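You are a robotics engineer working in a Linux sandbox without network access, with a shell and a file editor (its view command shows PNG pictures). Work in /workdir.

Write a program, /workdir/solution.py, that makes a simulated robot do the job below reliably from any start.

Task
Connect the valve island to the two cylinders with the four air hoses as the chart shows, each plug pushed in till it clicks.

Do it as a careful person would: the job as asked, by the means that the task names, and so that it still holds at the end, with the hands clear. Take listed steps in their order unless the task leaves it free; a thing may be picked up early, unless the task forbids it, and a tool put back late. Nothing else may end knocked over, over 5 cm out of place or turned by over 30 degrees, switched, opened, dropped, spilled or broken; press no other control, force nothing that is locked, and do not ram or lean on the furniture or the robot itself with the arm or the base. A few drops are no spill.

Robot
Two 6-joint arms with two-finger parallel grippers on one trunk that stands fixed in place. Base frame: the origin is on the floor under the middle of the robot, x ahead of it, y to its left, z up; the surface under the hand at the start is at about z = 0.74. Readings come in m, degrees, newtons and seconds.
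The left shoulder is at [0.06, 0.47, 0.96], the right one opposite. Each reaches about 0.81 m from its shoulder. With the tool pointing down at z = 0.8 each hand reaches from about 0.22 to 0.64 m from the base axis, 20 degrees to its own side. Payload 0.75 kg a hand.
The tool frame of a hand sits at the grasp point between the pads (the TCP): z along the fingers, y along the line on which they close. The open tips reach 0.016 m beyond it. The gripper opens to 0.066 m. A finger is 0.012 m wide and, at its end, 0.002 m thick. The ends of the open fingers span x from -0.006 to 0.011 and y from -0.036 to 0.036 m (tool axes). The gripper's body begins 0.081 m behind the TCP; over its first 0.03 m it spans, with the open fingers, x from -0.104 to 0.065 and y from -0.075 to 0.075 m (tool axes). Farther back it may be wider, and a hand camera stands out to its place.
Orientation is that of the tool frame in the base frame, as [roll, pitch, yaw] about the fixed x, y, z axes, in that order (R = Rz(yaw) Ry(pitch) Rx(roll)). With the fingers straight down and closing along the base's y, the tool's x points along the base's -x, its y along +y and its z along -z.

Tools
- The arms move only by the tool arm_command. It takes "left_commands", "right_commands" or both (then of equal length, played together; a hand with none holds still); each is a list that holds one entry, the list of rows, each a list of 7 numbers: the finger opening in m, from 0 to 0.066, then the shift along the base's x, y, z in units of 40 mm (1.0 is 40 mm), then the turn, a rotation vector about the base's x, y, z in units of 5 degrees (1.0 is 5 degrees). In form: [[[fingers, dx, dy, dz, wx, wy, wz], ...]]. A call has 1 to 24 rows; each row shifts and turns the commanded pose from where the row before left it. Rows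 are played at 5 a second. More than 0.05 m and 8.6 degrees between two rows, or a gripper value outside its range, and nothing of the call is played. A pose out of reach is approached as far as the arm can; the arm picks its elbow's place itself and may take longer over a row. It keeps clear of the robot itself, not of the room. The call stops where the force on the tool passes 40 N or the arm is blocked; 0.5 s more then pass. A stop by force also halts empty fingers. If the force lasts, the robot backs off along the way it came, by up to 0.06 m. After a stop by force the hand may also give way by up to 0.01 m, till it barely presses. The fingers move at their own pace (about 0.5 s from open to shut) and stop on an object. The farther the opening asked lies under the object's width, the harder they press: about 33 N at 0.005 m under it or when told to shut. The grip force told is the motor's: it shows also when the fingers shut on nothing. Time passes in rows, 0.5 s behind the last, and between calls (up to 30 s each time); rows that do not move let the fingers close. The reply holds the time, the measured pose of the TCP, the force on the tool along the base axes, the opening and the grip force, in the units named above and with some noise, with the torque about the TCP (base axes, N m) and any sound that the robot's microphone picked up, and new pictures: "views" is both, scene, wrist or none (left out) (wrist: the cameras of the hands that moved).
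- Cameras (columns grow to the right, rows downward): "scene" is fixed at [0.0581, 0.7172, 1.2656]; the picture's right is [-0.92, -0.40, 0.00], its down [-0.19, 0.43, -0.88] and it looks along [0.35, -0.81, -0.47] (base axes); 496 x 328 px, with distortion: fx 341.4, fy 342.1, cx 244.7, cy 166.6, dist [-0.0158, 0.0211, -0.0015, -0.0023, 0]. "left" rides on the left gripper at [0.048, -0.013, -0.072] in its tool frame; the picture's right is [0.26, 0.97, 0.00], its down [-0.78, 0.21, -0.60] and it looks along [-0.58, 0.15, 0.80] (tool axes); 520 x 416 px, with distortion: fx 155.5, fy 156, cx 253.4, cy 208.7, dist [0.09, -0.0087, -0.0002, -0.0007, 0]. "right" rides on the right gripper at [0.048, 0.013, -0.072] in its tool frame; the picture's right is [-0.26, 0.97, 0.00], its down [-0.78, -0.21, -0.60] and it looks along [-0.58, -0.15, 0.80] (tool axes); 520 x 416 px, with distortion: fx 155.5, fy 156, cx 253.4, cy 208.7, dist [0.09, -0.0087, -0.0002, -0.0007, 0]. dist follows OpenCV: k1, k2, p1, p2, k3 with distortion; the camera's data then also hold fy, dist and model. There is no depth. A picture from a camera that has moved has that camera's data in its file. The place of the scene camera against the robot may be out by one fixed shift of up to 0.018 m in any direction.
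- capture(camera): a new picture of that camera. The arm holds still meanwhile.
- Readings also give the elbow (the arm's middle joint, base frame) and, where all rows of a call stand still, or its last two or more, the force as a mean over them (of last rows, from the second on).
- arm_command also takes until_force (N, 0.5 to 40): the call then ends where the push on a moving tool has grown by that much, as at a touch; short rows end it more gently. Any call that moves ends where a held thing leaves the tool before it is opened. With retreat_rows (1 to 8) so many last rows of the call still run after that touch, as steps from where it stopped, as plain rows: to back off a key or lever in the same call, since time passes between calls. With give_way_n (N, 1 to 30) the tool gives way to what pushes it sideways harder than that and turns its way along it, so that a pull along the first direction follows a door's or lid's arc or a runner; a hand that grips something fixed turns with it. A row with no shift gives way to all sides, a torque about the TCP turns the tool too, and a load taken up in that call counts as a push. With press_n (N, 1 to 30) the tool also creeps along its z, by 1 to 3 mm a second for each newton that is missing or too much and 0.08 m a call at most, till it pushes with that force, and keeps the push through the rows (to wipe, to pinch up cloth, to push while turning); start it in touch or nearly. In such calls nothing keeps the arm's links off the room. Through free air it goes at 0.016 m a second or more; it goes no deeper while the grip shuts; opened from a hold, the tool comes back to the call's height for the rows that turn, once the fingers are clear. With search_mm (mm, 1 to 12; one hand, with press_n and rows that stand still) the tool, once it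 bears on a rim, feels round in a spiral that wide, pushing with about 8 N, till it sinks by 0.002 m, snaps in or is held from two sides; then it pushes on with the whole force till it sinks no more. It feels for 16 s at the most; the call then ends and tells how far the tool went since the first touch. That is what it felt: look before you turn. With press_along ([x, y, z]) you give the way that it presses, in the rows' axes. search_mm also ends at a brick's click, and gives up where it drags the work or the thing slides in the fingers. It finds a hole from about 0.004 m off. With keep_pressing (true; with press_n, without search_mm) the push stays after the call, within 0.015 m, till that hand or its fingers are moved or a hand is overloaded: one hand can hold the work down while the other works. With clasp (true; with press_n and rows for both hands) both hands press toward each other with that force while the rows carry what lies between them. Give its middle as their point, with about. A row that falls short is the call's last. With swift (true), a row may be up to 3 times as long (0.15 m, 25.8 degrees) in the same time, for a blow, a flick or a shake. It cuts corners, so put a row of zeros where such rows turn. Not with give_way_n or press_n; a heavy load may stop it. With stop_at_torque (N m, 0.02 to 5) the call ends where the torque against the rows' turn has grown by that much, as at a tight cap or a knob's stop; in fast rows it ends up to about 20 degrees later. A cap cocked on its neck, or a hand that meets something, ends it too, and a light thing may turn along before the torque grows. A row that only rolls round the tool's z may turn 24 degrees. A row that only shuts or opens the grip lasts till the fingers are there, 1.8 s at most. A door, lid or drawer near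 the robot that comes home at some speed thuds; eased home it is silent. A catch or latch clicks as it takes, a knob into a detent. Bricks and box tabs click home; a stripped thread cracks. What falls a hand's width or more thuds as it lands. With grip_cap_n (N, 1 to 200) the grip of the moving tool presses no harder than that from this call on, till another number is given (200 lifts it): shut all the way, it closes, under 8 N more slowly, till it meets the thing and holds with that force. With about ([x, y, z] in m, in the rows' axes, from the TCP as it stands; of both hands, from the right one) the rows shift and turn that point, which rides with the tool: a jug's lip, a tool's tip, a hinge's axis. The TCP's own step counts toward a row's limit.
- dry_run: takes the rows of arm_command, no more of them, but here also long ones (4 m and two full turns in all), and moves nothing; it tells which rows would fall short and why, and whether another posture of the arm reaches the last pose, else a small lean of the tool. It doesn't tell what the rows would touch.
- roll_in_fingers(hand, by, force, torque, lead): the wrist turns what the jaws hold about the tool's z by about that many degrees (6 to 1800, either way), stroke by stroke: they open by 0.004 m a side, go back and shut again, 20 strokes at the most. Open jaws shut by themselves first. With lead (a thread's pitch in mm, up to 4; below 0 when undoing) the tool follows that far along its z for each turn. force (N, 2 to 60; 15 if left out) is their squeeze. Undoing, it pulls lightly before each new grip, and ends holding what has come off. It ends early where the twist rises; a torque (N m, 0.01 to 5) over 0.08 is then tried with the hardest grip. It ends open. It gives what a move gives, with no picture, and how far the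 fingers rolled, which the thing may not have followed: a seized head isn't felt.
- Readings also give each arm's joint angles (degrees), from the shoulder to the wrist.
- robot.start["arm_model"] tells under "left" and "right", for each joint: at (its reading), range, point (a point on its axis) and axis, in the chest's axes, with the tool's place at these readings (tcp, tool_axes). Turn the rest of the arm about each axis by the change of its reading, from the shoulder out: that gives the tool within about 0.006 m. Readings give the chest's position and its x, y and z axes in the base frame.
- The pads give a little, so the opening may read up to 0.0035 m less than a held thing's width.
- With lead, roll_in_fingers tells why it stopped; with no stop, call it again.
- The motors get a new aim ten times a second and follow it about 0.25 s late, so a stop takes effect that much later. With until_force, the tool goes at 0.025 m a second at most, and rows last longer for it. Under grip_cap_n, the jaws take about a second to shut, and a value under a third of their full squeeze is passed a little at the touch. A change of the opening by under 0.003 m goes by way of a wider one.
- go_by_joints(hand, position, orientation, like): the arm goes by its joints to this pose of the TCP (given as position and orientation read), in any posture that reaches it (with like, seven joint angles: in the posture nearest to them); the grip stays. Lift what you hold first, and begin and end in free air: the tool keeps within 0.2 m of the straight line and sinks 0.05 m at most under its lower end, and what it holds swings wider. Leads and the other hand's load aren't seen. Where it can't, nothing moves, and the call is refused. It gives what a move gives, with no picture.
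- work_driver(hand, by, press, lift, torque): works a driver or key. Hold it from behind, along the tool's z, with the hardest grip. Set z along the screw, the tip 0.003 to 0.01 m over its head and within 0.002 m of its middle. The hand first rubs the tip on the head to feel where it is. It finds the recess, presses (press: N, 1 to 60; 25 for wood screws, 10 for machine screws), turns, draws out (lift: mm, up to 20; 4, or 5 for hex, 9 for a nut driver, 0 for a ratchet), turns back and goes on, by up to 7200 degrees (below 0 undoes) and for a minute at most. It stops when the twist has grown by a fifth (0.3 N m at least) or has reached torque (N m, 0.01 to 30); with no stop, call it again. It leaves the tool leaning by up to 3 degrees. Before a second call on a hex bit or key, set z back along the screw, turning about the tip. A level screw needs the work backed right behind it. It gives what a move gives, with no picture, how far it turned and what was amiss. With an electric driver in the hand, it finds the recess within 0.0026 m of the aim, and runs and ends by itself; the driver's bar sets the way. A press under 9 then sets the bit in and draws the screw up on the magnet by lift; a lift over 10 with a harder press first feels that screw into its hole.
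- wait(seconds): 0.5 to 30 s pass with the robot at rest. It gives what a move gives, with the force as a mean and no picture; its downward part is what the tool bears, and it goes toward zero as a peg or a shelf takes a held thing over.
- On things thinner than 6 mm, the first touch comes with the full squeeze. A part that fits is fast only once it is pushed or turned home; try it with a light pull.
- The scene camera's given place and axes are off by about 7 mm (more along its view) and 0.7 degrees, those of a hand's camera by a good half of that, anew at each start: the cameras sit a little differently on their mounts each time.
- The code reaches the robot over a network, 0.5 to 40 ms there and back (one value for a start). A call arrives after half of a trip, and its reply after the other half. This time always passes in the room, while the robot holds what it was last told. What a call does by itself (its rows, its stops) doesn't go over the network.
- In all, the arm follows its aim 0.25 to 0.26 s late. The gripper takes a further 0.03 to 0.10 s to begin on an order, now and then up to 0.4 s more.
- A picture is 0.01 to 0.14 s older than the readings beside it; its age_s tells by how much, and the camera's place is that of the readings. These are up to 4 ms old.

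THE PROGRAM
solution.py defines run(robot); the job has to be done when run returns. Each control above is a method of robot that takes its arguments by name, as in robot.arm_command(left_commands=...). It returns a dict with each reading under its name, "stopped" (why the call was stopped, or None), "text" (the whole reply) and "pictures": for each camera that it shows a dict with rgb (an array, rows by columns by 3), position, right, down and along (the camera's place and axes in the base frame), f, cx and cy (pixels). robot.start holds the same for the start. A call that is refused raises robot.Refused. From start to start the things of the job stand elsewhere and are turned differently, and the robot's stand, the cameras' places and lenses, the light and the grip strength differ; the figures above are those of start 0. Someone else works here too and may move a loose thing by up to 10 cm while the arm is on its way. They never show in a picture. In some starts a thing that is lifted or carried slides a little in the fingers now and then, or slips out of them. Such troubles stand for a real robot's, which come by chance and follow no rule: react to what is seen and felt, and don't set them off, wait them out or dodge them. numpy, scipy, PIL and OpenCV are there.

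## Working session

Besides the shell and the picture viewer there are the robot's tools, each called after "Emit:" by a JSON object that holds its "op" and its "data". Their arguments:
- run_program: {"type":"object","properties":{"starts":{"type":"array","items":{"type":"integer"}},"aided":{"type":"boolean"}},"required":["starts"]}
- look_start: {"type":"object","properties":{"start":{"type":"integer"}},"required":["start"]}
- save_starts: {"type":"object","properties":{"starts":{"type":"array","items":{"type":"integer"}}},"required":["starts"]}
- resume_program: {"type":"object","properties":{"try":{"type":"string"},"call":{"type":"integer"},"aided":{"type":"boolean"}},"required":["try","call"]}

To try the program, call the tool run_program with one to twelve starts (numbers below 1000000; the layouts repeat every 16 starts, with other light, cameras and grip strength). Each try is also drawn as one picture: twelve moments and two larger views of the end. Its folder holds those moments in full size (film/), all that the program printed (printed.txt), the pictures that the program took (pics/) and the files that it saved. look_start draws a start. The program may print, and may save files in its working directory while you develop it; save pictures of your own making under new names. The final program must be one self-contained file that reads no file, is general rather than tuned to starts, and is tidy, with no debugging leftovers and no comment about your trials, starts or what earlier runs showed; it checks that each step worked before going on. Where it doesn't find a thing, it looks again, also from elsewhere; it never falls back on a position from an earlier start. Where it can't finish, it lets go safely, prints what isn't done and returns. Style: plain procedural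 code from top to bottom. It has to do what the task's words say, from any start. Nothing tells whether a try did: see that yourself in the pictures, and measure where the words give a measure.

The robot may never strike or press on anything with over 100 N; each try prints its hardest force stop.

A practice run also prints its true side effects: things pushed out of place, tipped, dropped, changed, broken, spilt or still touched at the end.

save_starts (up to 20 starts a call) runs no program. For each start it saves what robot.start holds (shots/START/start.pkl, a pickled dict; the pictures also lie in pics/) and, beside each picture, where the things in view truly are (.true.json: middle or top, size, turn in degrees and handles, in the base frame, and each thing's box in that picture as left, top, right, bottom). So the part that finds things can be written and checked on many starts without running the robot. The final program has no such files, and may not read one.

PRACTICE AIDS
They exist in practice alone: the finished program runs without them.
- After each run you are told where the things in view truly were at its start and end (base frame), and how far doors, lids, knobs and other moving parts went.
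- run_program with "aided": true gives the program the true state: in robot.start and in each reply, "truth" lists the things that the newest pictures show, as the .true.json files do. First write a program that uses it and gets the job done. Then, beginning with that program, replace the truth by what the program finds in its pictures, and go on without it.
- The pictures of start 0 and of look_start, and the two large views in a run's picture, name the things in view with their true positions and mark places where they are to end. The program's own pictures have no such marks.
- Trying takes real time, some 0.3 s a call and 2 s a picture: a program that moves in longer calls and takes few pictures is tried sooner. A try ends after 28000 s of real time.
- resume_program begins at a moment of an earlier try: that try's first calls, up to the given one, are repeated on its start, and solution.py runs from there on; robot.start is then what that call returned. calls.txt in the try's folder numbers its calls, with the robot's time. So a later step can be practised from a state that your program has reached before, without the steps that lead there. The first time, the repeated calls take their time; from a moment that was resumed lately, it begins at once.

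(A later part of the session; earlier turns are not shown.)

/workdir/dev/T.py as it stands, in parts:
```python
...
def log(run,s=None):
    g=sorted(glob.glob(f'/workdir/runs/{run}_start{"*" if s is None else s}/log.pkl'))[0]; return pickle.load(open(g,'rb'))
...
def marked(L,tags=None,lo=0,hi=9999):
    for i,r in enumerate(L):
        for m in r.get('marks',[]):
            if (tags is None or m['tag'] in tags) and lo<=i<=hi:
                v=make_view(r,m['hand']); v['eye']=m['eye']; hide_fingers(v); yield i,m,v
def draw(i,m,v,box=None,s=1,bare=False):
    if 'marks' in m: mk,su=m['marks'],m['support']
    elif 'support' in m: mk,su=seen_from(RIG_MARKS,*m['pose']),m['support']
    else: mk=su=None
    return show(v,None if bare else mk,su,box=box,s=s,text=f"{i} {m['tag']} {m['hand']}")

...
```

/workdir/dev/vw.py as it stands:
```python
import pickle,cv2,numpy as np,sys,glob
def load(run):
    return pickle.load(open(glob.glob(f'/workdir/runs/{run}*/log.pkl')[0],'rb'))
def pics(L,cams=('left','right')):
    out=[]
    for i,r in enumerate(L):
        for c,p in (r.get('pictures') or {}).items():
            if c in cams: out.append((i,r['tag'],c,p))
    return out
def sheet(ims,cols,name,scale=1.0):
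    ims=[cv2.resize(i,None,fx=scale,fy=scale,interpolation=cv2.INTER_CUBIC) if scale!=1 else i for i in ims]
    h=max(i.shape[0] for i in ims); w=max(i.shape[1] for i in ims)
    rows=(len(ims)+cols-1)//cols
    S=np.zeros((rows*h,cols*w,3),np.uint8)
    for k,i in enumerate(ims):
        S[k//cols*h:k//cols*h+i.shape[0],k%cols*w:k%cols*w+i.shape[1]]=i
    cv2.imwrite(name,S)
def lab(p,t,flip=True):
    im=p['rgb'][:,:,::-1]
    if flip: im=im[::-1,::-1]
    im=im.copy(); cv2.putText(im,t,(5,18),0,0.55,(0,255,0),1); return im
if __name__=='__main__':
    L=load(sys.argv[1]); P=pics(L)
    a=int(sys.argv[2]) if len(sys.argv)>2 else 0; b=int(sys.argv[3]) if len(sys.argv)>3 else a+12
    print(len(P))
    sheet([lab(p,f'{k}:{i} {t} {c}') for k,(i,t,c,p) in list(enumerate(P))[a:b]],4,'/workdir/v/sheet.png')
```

```bash
cd /workdir; cat dev/tr.py; for a in "2 298 316" "2 578 596" "5 248 266" "9 140 158"; do set -- $a; echo "== $a"; python dev/tr.py 023 $1 $2 $3 "sees" | cut -c1-190; done
```

```text
# tr.py run start lo hi [maxlen]: trace with weak detections dropped
import sys,re
a=sys.argv; lo,hi=int(a[3]),int(a[4]); skip=a[5].split(',') if len(a)>5 else []
for l in open(f'/workdir/runs/{a[1]}_start{a[2]}/trace.txt'):
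    m=re.match(r'\[(\d+)\]',l)
    if m and lo<=int(m[1])<=hi and not any(k in l for k in skip):
        l=re.sub(r' [by]\([^)]*q(0\.\d|1\.[0-5]) m[^)]*\)','',l.rstrip()); l=re.sub(r' +',' ',l).replace('[ ','[').replace(' ]',']')
        l=l.replace('(the readings are from after the stop); the commanded pose is now the measured one','').replace('the force on the tool passed its limit at','')
        print(l[:230])
== 2 298 316
[298] creep [0.9 -0.2 0.1]
[298] rig [-2.9 0.2 -0.8] [-0. -2.1 -0.1] edge 0.938 ring 0.693 all [114, 120, 98]
[298] seen [-9.7 -0. 0.] TRUE [506. 50. 0.8] yaw 0 pitch 2
[299] creep [-0.6 0. -0.6]
[300] creep [-0.2 -0.4 0.3]
[301] creep [-0.1 0.1 -0.1]
[302] creep [-1.5 -0.4 -0.5]
[303] push 5 [2.5 -1.1 -0.5] F[-14 7 -2] 0.0166 False
[304] push 8 [3.6 -1.2 -0.4] F[-12 1 -2] 0.0166 False
[305] push 12 [7.4 -1. 0.2] F[-16 2 -4] 0.0166 False
[306] push 15 [9.2 -1.4 -0.2] F[-26 5 -4] 0.0166 False
[307] push 18 [11.6 -1.7 -0.1] F[-23 1 1] 0.0166 False
[308] push 20 [11.7 -1.6 -0.2] F[-37 12 0] 0.0166 False
[309] stopped: stopped in row 2 (left hand):  40 N 
[309] push 22 [11.3 -1.4 0.3] F[-3 2 4] 0.0166 False
[314] creep [1.9 -3. 4.8]
[315] creep [0.1 -1.8 1.]
== 2 578 596
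[579] creep [-2.2 0.2 2.2]
[580] creep [0.6 -1.5 6.]
[580] rig [-0.4 -0.2 -0.4] [-0.1 -0.3 -0.1] edge 0.996 ring 0.492 all [77, 76, 63]
[580] seen [-7.7 -1.8 5.4] TRUE [508. 47.2 5.8] yaw -2 pitch 2
[581] creep [-1.4 -1.6 1.2]
[582] creep [0.5 -0.2 0.1]
[583] creep [0.2 -0.6 0.6]
[584] creep [-0.5 0.3 -0.4]
[585] push 5 [4.4 -0.2 -0.5] F[-14 2 0] 0.0145 False
[586] push 8 [6.7 -0.1 -0.6] F[-15 1 -1] 0.0145 False
[587] push 12 [8.7 -0.4 -0.7] F[-20 1 -1] 0.0145 False
[588] push 15 [9.4 -0.5 -0.9] F[-31 2 4] 0.0145 False
[589] push 18 [9.6 -0.6 -1.1] F[-37 2 5] 0.0145 False
[590] stopped: stopped in row 3 (left hand):  40 N 
[590] push 20 [9.1 -0.4 -0.8] F[-5 2 5] 0.0145 False
[595] creep [0.7 2.8 -1.6]
[596] creep [0.6 1.3 -1.5]
== 5 248 266
[249] left take blue [-195.6 389.3 7.8] 79.9 room [30. 30.] berth -0.08 0.389
[252] lower [-0.3 0.7 11.4] F[-3 1 3]
[253] lower [0. 0.5 7.8] F[-3 1 4]
[254] lower [0.3 0.4 4.7] F[-3 1 4]
[255] lower [0.5 0.1 2.3] F[-2 0 4]
[256] lower [0.5 0.2 0.5] F[-5 1 14]
[257] lower [0.9 0.2 0.4] F[-8 0 26]
[257] down [0.9 0.2 0.4] F[-8 0 26] seen z 13.3 lean 0
[259] stopped: stopped in row 1 (left hand):  40 N 
[259] grasped [0.3 -0. 10.3] off [-3.2 0.8 0.5] 0.0145
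[262] left held [0.7 0.1 8.9] tilt 16.5 yaw 1.1 roll 27 boot 0.84 metal 0.73 tip 1.41 w 14.5 reach 16.4
[262] try GATE OUT 0 -0.3 error [0. 0. 0.] roll -0
[263] rig [-1.1 2.3 -4.2] [0.8 -0.3 0.] edge 0.942 ring 0 all [119, 121]
[264] rig [-1. -0.2 -0.2] [-0.2 0.2 -0.2] edge 0.973 ring 0.728 all [142, 115, 125]
[266] creep [-0.5 -0.3 0.1]
== 9 140 158
[140] creep [-0. 0.1 0.4]
[141] creep [-0.5 -0.2 -0.7]
[142] creep [-0.1 -0.2 -0.9]
[143] creep [-1.2 0.4 0.3]
[144] push 5 [3.1 0.2 -0.] F[-9 -3 1] 0.0167 False
[145] push 8 [6.1 -0.1 0.7] F[-10 -1 0] 0.0165 False
[146] push 12 [7.7 -0.2 1.1] F[-21 -6 0] 0.0165 False
[147] push 15 [8.4 0.3 0.9] F[-25 -11 2] 0.0165 False
[148] push 18 [9.4 0.4 0.8] F[-25 -11 3] 0.0165 False
[149] push 20 [10.3 0.8 -0.1] F[-17 -2 6] 0.0165 False
[150] push 22 [10.4 1. -0.2] F[-28 -13 6] 0.0165 False
[151] push 24 [10.5 1. -0.4] F[-33 -20 7] 0.0165 False
[152] stopped: stopped in row 2 (right hand):  40 N 
[152] push 24 [10.1 0.5 -0.4] F[-7 -6 3] 0.0165 False
[157] creep [0.8 0.7 2.2]
[158] creep [0.9 1.1 2.4]
```

```bash
cd /workdir; cat dev/T.py | head -50; python - <<'E'
import pickle,numpy as np
np.set_printoptions(precision=1,suppress=True,linewidth=200)
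L=pickle.load(open('runs/023_start5/log.pkl','rb'))
for i in range(250,262):
    r=L[i]; print(i, np.array(r['left_position'])*1000, r['left_orientation'], r['left_contact_force'], 'aim',r['aims']['left'][0]*1000, 'sag',np.degrees(r['sag']['left']), r['left_grip_width'])
E
```

```text
import sys,glob,pickle,os
sys.path.insert(0,'/workdir/dev')
from vw import sheet
for f in sorted(glob.glob('/workdir/src/[a-z]_*.py')): exec(compile(''.join(l if not l.rstrip().endswith('#DBG') else '\n' for l in open(f)),f,'exec'))
np.set_printoptions(precision=2,suppress=True,linewidth=200)
def log(run,s=None):
    g=sorted(glob.glob(f'/workdir/runs/{run}_start{"*" if s is None else s}/log.pkl'))[0]; return pickle.load(open(g,'rb'))
def survey(s): return log('01[45]',s)
def show(view,marks=None,sup=None,box=None,s=2,g=0.7,text='',pts=None):
    im=view['lens']['rgb'][::-1,::-1,::-1]; H,W=im.shape[:2]
    x0,y0,x1,y1=box or (0,0,W,H)
    im=(255*(im[y0:y1,x0:x1]/255.)**g).astype(np.uint8)
    im=cv2.resize(im,None,fx=s,fy=s,interpolation=cv2.INTER_CUBIC)
    def P(p): return (int(round(((W-1-p[0]-x0+.5)*s-.5)*16)),int(round(((H-1-p[1]-y0+.5)*s-.5)*16)))
    if marks is not None:
        for i,p in enumerate(project(view,marks[:,:3])):
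            c=(0,255,0) if sup is None else (255,0,255) if np.isnan(sup[i]) else (0,int(255*min(1,sup[i]*1.5)),int(255*(1-sup[i])))
            cv2.circle(im,P(p),16 if s<3 else 20,c,-1,cv2.LINE_AA,4)
    if pts is not None:
        for p in pts: cv2.circle(im,P(p),64,(0,0,255),1,cv2.LINE_AA,4)
    cv2.putText(im,text,(4,14),0,.45,(0,255,255),1); return im
def marked(L,tags=None,lo=0,hi=9999):
    for i,r in enumerate(L):
        for m in r.get('marks',[]):
            if (tags is None or m['tag'] in tags) and lo<=i<=hi:
                v=make_view(r,m['hand']); v['eye']=m['eye']; hide_fingers(v); yield i,m,v
def draw(i,m,v,box=None,s=1,bare=False):
    if 'marks' in m: mk,su=m['marks'],m['support']
    elif 'support' in m: mk,su=seen_from(RIG_MARKS,*m['pose']),m['support']
    else: mk=su=None
    return show(v,None if bare else mk,su,box=box,s=s,text=f"{i} {m['tag']} {m['hand']}")

class FakeRobot: pass
def fake(L,i=0):
    r=FakeRobot(); r.start=L[0]; c=new_cell(r); c['reply']=L[i]; return c
250 [319.7 443.1 781.4] [-179.7, 15.3, -99.7] [1.0, -0.2, 3.7] aim [320.9 446.3 774.6] sag [-1.   0.8 -0.5  0.5 -1.2 -1.2] 0.0281
251 [322.8 445.1 773.6] [-179.9, 14.8, -100.6] [-3.2, 0.7, 4.0] aim [328.5 446.3 768.6] sag [-1.4  0.8 -0.7  1.1 -1.1 -2. ] 0.0281
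252 [322.9 444.9 768.6] [-179.8, 14.8, -100.5] [-3.4, 0.8, 2.9] aim [328.8 445.7 763.7] sag [-1.1  0.8 -0.8  0.8 -0.8 -1.6] 0.0281
253 [323.2 444.7 765. ] [-179.9, 14.8, -100.5] [-3.4, 1.4, 3.6] aim [329.  445.2 760.3] sag [-1.1  0.8 -0.8  0.8 -0.8 -1.6] 0.0281
254 [323.5 444.6 761.9] [-179.8, 14.8, -100.4] [-2.7, 0.6, 3.7] aim [329.  444.9 757.3] sag [-1.1  0.8 -0.8  0.8 -0.8 -1.6] 0.0281
255 [323.7 444.3 759.5] [-179.8, 14.8, -100.4] [-2.5, -0.2, 3.5] aim [328.8 444.6 754.3] sag [-1.1  0.8 -0.8  0.8 -0.8 -1.6] 0.0281
256 [323.7 444.4 757.7] [-179.7, 14.9, -100.6] [-4.9, 0.7, 14.2] aim [328.4 444.5 751.3] sag [-1.1  0.8 -0.8  0.8 -0.8 -1.6] 0.0284
257 [324.1 444.4 757.6] [-179.7, 15.2, -100.8] [-7.9, 0.5, 26.3] aim [328.  444.4 748.3] sag [-1.1  0.8 -0.8  0.8 -0.8 -1.6] 0.029
258 [323.9 444.3 757.7] [-179.7, 15.2, -101.0] [-2.4, -2.5, 8.1] aim [329.1 445.8 754.8] sag [-1.1  0.8 -0.8  0.8 -0.8 -1.6] 0.0287
259 [320.  445.  757.7] [179.5, 15.3, -101.7] [-0.3, 0.5, 1.7] aim [329.1 445.8 754.8] sag [-1.1  0.8 -0.8  0.8 -0.8 -1.6] 0.0145
260 [326.5 445.4 783.8] [-179.7, 14.3, -100.5] [-0.1, 0.3, -6.7] aim [332.5 444.7 788.9] sag [-1.1  0.8 -0.8  0.8 -0.8 -1.6] 0.0145
261 [327.5 445.4 814.1] [-179.8, 14.3, -100.3] [0.0, -0.7, -6.0] aim [332.5 445.1 820. ] sag [-0.2 -0.  -0.4  0.2  0.3 -0.3] 0.0145
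```

```bash
cd /workdir; python dev/tr.py 023 15 0 400 "sees,creep,push,rig [,try" | grep -n -i -E "FAILED|take|lower|down|RESULT|stopped" | cut -c1-150 | sed -n 1,75p; python - <<'E'
import pickle,numpy as np,collections,re
L=pickle.load(open('runs/023_start15/log.pkl','rb'))
c=collections.Counter()
for i,r in enumerate(L):
    for k in r:
        c[k]+=1
print(c)
E
```

```text
1:[5] right take yellow [-127.3 -210. 7.4] -96.7 room [30. 30.] berth -0.13 0.21
2:[8] lower [-0.7 -0.9 12.] F[-5 -5 4]
3:[9] lower [-0.3 0.1 8.3] F[-4 -4 3]
4:[10] lower [0.1 0.6 5.4] F[-4 -5 2]
5:[11] lower [0.6 0.6 3.2] F[-2 -2 3]
6:[12] lower [0.8 0.8 3.] F[-4 -2 12]
7:[13] lower [1. 0.8 2.8] F[-6 -5 17]
8:[13] down [1. 0.8 2.8] F[-6 -5 17] seen z 8.3 lean 0
11:[21] lower [-1.4 -0.9 11.6] F[0 1 3]
12:[22] lower [-2.3 -1.3 7.7] F[-1 -2 3]
13:[23] lower [-2.4 -1.4 4.3] F[-2 -2 4]
14:[24] lower [-1.3 -0.6 1.5] F[-5 -3 8]
15:[25] lower [-1. -0.7 1.1] F[-12 -6 29]
16:[30] left take yellow [-101.2 162.5 8.] 76.5 room [30. 25.4] berth -0.11 0.162
17:[33] lower [-0.6 -0.1 12.4] F[1 -1 1]
18:[34] lower [-0.5 1. 8.2] F[-1 1 2]
19:[35] lower [-0.9 1.5 4.5] F[-3 2 2]
20:[36] lower [-1. 2. 2.5] F[-6 8 8]
21:[37] lower [-0.5 1.8 2.4] F[-10 12 14]
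22:[37] down [-0.5 1.8 2.4] F[-10 12 14] seen z 8.0 lean 0
26:[57] RESULT 1B
27:[65] left take yellow [-250.3 363.3 8.] 87.1 room [30. 30.] berth -0.15 0.363
28:[66] FAILED a plug was no longer where it had been seen
29:[75] left take blue [-76.8 203.3 8.1] 89.3 room [30. 30.] berth -0.08 0.203
30:[78] lower [0.9 -0.4 12.9] F[1 -2 3]
31:[79] lower [0.2 0.7 9.1] F[2 -1 3]
32:[80] lower [-0.3 1.3 5.9] F[-1 1 3]
33:[81] lower [-0.7 1.2 2.4] F[-2 2 2]
34:[82] lower [-0.6 1.3 1.9] F[-6 5 10]
35:[83] lower [-0.3 1.5 1.7] F[-9 9 17]
36:[83] down [-0.3 1.5 1.7] F[-9 9 17] seen z 9.3 lean 0
39:[92] lower [-0.8 0.9 11.4] F[-4 2 3]
40:[93] lower [-0.5 0.8 7.] F[-3 2 2]
41:[94] lower [-0.7 -0.2 4.6] F[-3 2 3]
42:[95] lower [-0. -0.6 2.] F[-4 3 4]
43:[96] lower [0.8 -0.7 1.2] F[-8 1 20]
44:[102] right take blue [-80.7 -157. 7.9] -80.2 room [30. 30.] berth -0.08 0.157
45:[105] lower [-0.3 0.1 10.5] F[-6 -6 3]
46:[106] lower [-0. 0.6 8.1] F[-6 -5 3]
47:[107] lower [0.1 0.3 5.1] F[-4 -4 4]
48:[108] lower [0.7 1.3 3.4] F[-2 -2 3]
49:[109] lower [1.3 1.2 2.6] F[-2 -2 8]
50:[110] lower [1.6 1.4 2.5] F[-2 2 14]
51:[110] down [1.6 1.4 2.5] F[-2 2 14] seen z 8.2 lean 0
55:[130] RESULT 2A
56:[138] left take yellow [-261.7 395.4 8.] 63.3 room [30. 30.] berth -0.15 0.395
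57:[141] lower [2.3 -2.1 17.] F[2 -1 4]
58:[142] lower [2.3 -2.1 16.] F[2 -2 4]
59:[143] lower [2.2 -2. 15.9] F[3 -4 4]
60:[144] lower [2.1 -1.9 15.8] F[3 -3 4]
61:[145] lower [2. -1.9 15.8] F[3 -3 5]
62:[146] lower [1.9 -1.8 15.7] F[3 -2 4]
63:[147] lower [1.9 -1.8 15.7] F[3 -3 4]
64:[148] lower [1.9 -1.8 15.7] F[4 -3 3]
65:[149] lower [1.9 -1.8 15.6] F[3 -4 3]
66:[150] lower [1.9 -1.8 15.6] F[3 -3 4]
67:[151] lower [1.9 -1.8 15.6] F[4 -2 5]
68:[152] lower [1.9 -1.8 15.6] F[3 -3 4]
69:[152] down [1.9 -1.8 15.6] F[3 -3 4] seen z 14.8 lean 7
70:[154] FAILED the fingers missed the plug
71:[160] left take yellow [-263.5 394. 7.6] 64.3 room [30. 30.] berth -0.15 0.394
72:[160] FAILED a plug lay out of reach
73:[168] FAILED a plug lay out of reach
74:[175] FAILED a plug lay out of reach
75:[181] FAILED a plug lay out of reach
76:[190] left take yellow [-264.5 392.9 7.7] 63.5 room [30. 30.] berth -0.15 0.393
77:[190] FAILED a plug lay out of reach
Counter({'stopped': 195, 'text': 195, 'time_s': 195, 'left_position': 195, 'left_orientation': 195, 'left_contact_force': 195, 'left_moment': 195, 'left_grip_width': 195, 'left_gripper_force': 195, 'left_joint angles': 195, 'left_elbow': 195, 'right_position': 195, 'right_orientation': 195, 'right_contact_force': 195, 'right_moment': 195, 'right_grip_width': 195, 'right_gripper_force': 195, 'right_joint angles': 195, 'right_elbow': 195, 'chest position': 195, 'chest axes': 195, 'truth': 195, 'pictures': 195, 'tag': 195, 'marks': 195, 'shot': 194, 'aims': 194, 'sag': 194, "left joints allow a turn about the tool's z of": 116, "right joints allow a turn about the tool's z of": 79, 'left_mean force': 23, 'right_mean force': 23, 'heard': 2, 'arm_model': 1})
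```

```bash
cd /workdir; cat dev/lay.py; ls shots | head -30; python - <<'E'
import json,glob,numpy as np
for s in range(16):
    P={}
    fs=glob.glob(f'shots/{s}/pics/*.true.json')
    for f in fs:
        d=json.load(open(f))
        if s==0 and 'scene' in f: print(str(d)[:900])
E
```

```text
import json,glob,pickle,numpy as np,cv2
ims=[]
for s in range(16):
    th={}
    for cam in ('scene','left','right'):
        T=json.load(open(f'/workdir/shots/{s}/pics/000_{cam}.true.json'))['things']
        if len(T)>len(th): th=T
    ch=[t for t in th if 'chart' in t['name']]
    st=pickle.load(open(f'/workdir/shots/{s}/start.pkl','rb'))
    out=[];cur=None
    for t in th:
        if t['name'].endswith(' hose'): out.append([t['name'][0],t['centre']])
        elif t['name']=='hose plug': out[-1].append((t['centre'],t['yaw']+90))
    c=ch[0]['centre'] if ch else [0,0]
    ox=0.465 if c[0]<0.76 else 0.515; oy=c[1]+0.072
    print('%2d'%s,'chart',np.round(c[:2],2),' | '.join(o[0]+' '+' '.join('(%4d %4d y%4d)'%((p[0]-ox)*1000,p[1]*1000,(y+180)%360-180) for p,y in sorted(o[2:],key=lambda q:-q[0][1])) for o in out))
0
1
10
11
12
13
14
15
2
3
4
5
6
7
8
9
{'time_s': 0.0, 'things': [{'name': 'blue hose', 'centre': [0.417, -0.058, 0.744], 'corners': [[0.417, -0.325, 0.748], [0.418, 0.209, 0.748], [0.418, 0.209, 0.748], [0.417, -0.325, 0.748]], 'top_z': 0.748, 'box': [180, 151, 263, 241]}, {'name': 'hose plug', 'centre': [0.418, 0.232, 0.748], 'size': [0.018, 0.016, 0.048], 'yaw': 0.0, 'tilt': 90, 'foot_top_z': [0.74, 0.756], 'box': [167, 240, 182, 256]}, {'name': 'hose plug', 'centre': [0.417, -0.348, 0.748], 'size': [0.018, 0.016, 0.048], 'yaw': 180.0, 'tilt': 90, 'foot_top_z': [0.74, 0.756], 'box': [261, 145, 268, 153]}, {'name': 'yellow hose', 'centre': [0.346, 0.045, 0.748], 'corners':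 [[0.332, 0.296, 0.749], [0.332, 0.296, 0.749], [0.239, -0.178, 0.749], [0.239, -0.178, 0.749]], 'top_z': 0.75, 'box': [191, 180, 300, 279]}, {'name': 'hose plug', 'centre': [0.324, 0.318, 0.748], 'size': [0.018, 0.016, 0.048], 'yaw': 20.0, 'tilt': 88, 'fo
```

```bash
cd /workdir; python dev/lay.py; python dev/tr.py 023 15 0 70 "creep,push,rig [,try,lower" | grep -E "sees|take|drawn" | cut -c1-230
```

```text
 0 chart [0.73 0.06] b ( -47  232 y  90) ( -48 -348 y -90) | y (-141  318 y 110) (-243 -194 y-137) | b (-179  190 y 111) ( -95 -377 y -99) | y ( -81  274 y  76) (-205 -285 y -87)
 1 chart [ 0.73 -0.07] b ( -55  190 y  85) ( -33 -388 y -85) | y ( -71  372 y  85) (-108 -206 y -94) | b (-163  313 y  92) (-145 -266 y -88) | y (-227  330 y  94) (-188 -249 y -86)
 2 chart [0 0] b ( -43  371 y 108) (   3 -205 y -89) | y (  10  479 y  87) ( -55  -97 y -96) | b (-105  362 y  91) (-100 -218 y -89) | y (-134  268 y  86) (-174 -310 y -94)
 3 chart [0 0] b ( -24  432 y  91) ( -22 -149 y -90) | y ( -32  325 y  90) ( -33 -255 y -90) | b (-117  386 y  90) ( -90 -193 y -87) | y ( -60  439 y  80) (-170 -130 y-107)
 4 chart [0 0] b ( -39  382 y  90) ( -43 -198 y -90) | y (-128  362 y  89) (-228 -194 y-123) | b ( -91  246 y  93) ( -56 -333 y -87) | y (-184  265 y  97) ( -98 -309 y -82)
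 5 chart [0 0] b ( -18  263 y  84) ( -14 -316 y -90) | y (   6  337 y  99) ( -94 -221 y-114) | b (-113  330 y  90) (-116 -250 y -91) | y (-165  407 y  93) (-135 -172 y -87)
 6 chart [0 0] b ( -37  263 y  90) ( -34 -317 y -90) | y ( -98  365 y  88) (-123 -214 y -93) | b (-151  210 y  91) (-137 -370 y -89) | y (-221  389 y  89) (-228 -191 y -91)
 7 chart [0 0] b ( -25  364 y  83) (  10 -210 y -91) | y (  20  283 y  81) ( -42 -291 y -91) | b ( -38  389 y  77) (-113 -184 y -90) | y (-123  472 y  87) (-177 -106 y -95)
 8 chart [ 0.75 -0.05] b ( -88  348 y 100) ( -41 -228 y -91) | y ( -53  372 y  90) (-156 -196 y-107) | b (-148  412 y  96) ( -81 -164 y -81) | y (-234  311 y  93) (-200 -268 y -87)
 9 chart [0 0] b (  35  268 y  91) ( -72 -300 y-101) | y (  13  444 y  83) ( -82 -127 y -91) | b ( -23  337 y  85) ( -24 -241 y -90) | y (-165  387 y  92) (-147 -193 y -88)
10 chart [0 0] b ( -21  240 y  90) ( -16 -340 y -90) | y (  13  464 y  91) (  20 -116 y -89) | b (-203  289 y 123) ( -94 -267 y -88) | y ( -98  381 y  84) (-154 -197 y -95)
11 chart [0 0] b ( -21  122 y  91) (  10 -457 y -86) | y ( -66  252 y  92) ( -50 -327 y -88) | b ( -41  347 y  91) ( -33 -233 y -89) | y (-158  306 y  87) (-187 -273 y -93)
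12 chart [ 0.73 -0.05] b ( -66  290 y  93) ( -31 -289 y -87) | y (-185  199 y 103) ( -66 -366 y -74) | b (-160  296 y 109) ( -93 -277 y -94) | y (-231  310 y  93) (-202 -270 y -87)
13 chart [0 0] b ( -62  219 y 114) (   8 -352 y -87) | y (  -6  329 y  88) ( -38 -251 y -92) | b (-136  191 y 100) ( -35 -380 y -80) | y (-162  275 y  91) (-154 -305 y -89)
14 chart [0 0] b ( -31  137 y  87) ( -92 -440 y -93) | y ( -46  256 y  85) (-123 -317 y -88) | b ( -94  121 y  84) ( -54 -456 y -89) | y (-202  170 y  92) (-187 -410 y -88)
15 chart [ 0.75 -0.1 ] b ( -66  201 y  90) ( -63 -380 y -90) | y ( -66  362 y  84) (-128 -214 y -96) | b (-183  207 y  90) (-183 -373 y -89) | y (-227  383 y  89) ( -31 -127 y -42)
[2] right sees b(-171 -365 7.7 y-89 q2.7 m0.8) b(-50 -373 7.8 y-89 q2.1 m0.5) y(-114 -204 7.8 y-100 q2.2 m0.5)
[3] right sees b(-46 -367 7.7 y-90 q2.6 m0.6) b(-166 -359 7.5 y-88 q2.3 m0.6) b(-47 -72 7.8 y-77 q1.6 m0.5) y(-105 -198 7.7 y-80 q2.0 m0.1) y(-14 -109 7.8 y-60 q1.8 m0.2)
[4] right sees b(-178 -360 7.3 y-90 q2.4 m0.5) b(-56 -367 7.6 y-81 q2.1 m0.3) y(-124 -202 7.7 y-95 q2.6 m0.8) y(-24 -114 7.7 y-45 q2.2 m0.5)
[5] right sees b(-180 -375 7.8 y-75 q1.7 m0.2) b(-173 -334 8.0 y57 q1.8 m0.2) y(-127 -210 7.4 y-96 q2.6 m0.7)
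[5] right take yellow [-127.3 -210. 7.4] -96.7 room [30. 30.] berth -0.13 0.21
[6] right sees y(-125 -211 8.3 y-96 q2.4 m0.5)
[18] left sees b(-192 202 7.7 y88 q2.8 m0.9) b(-78 193 7.7 y91 q2.7 m0.8) y(-231 375 7.8 y87 q2.3 m0.5) y(-105 155 7.9 y76 q2.4 m0.7)
[18] drawn 0.41 y(-105 155 7.9 y76 q2.4 m0.7) [array([30. , 26.2])]
[30] left sees b(-191 215 7.5 y89 q2.4 m0.7) b(-72 201 7.6 y89 q2.6 m0.8) y(-101 162 8.0 y76 q2.8 m0.9)
[30] left take yellow [-101.2 162.5 8.] 76.5 room [30. 25.4] berth -0.11 0.162
[31] left sees y(-99 164 8.0 y76 q2.8 m0.9)
[63] left sees b(-202 203 8.0 y85 q2.7 m0.8) y(-244 363 7.6 y88 q2.7 m0.9)
[64] left sees b(-91 199 8.1 y89 q2.7 m0.8) y(-40 -5 7.8 y77 q1.6 m0.3)
[65] left sees y(-250 363 8.0 y87 q2.7 m0.8)
[65] left take yellow [-250.3 363.3 8.] 87.1 room [30. 30.] berth -0.15 0.363
[66] left sees y(-245 363 15.4 y86 q1.9 m0.2)
```

```bash
cd /workdir; cat dev/vw.py | head -30; python - <<'E'
import sys; sys.path.insert(0,'dev')
from T import *
L=log('023',15)
ims=[draw(i,m,v,s=1.5 if 0 else 1) for i,m,v in marked(L,['ends'],63,66)]+[draw(i,m,v,s=1) for i,m,v in marked(L,['ends'],138,139)]
sheet(ims,3,'v/a.png') if 0 else cv2.imwrite('v/a.png',np.vstack([np.hstack(ims[:3]),np.hstack(ims[3:6])]))
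for i in range(63,68): print(i,L[i]['left_position'],L[i]['left_orientation'],L[i]['aims']['left'][0], [t['centre'] for t in L[i]['truth'] if t['name']=='hose plug' and t['centre'][1]>0.3])
E
```

```text
import pickle,cv2,numpy as np,sys,glob
def load(run):
    return pickle.load(open(glob.glob(f'/workdir/runs/{run}*/log.pkl')[0],'rb'))
def pics(L,cams=('left','right')):
    out=[]
    for i,r in enumerate(L):
        for c,p in (r.get('pictures') or {}).items():
            if c in cams: out.append((i,r['tag'],c,p))
    return out
def sheet(ims,cols,name,scale=1.0):
    ims=[cv2.resize(i,None,fx=scale,fy=scale,interpolation=cv2.INTER_CUBIC) if scale!=1 else i for i in ims]
    h=max(i.shape[0] for i in ims); w=max(i.shape[1] for i in ims)
    rows=(len(ims)+cols-1)//cols
    S=np.zeros((rows*h,cols*w,3),np.uint8)
    for k,i in enumerate(ims):
        S[k//cols*h:k//cols*h+i.shape[0],k%cols*w:k%cols*w+i.shape[1]]=i
    cv2.imwrite(name,S)
def lab(p,t,flip=True):
    im=p['rgb'][:,:,::-1]
    if flip: im=im[::-1,::-1]
    im=im.copy(); cv2.putText(im,t,(5,18),0,0.55,(0,255,0),1); return im
if __name__=='__main__':
    L=load(sys.argv[1]); P=pics(L)
    a=int(sys.argv[2]) if len(sys.argv)>2 else 0; b=int(sys.argv[3]) if len(sys.argv)>3 else a+12
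    print(len(P))
    sheet([lab(p,f'{k}:{i} {t} {c}') for k,(i,t,c,p) in list(enumerate(P))[a:b]],4,'/workdir/v/sheet.png')
63 [0.3127, 0.2736, 0.9544] [172.5, 0.3, 157.8] [0.31 0.27 0.95] [[0.236, 0.368, 0.748]]
64 [0.4233, 0.2762, 0.9445] [172.4, -0.5, 158.0] [0.43 0.27 0.94] [[0.236, 0.368, 0.748]]
65 [0.248, 0.3661, 0.8613] [171.1, 22.8, -102.5] [0.25 0.37 0.86] [[0.236, 0.368, 0.748]]
66 [0.2388, 0.37, 0.7913] [160.4, 20.5, -104.4] [0.24 0.37 0.78] [[0.236, 0.368, 0.748]]
67 [0.2388, 0.3702, 0.7913] [160.2, 20.5, -104.7] [0.24 0.37 0.79] [[0.236, 0.368, 0.748]]
```

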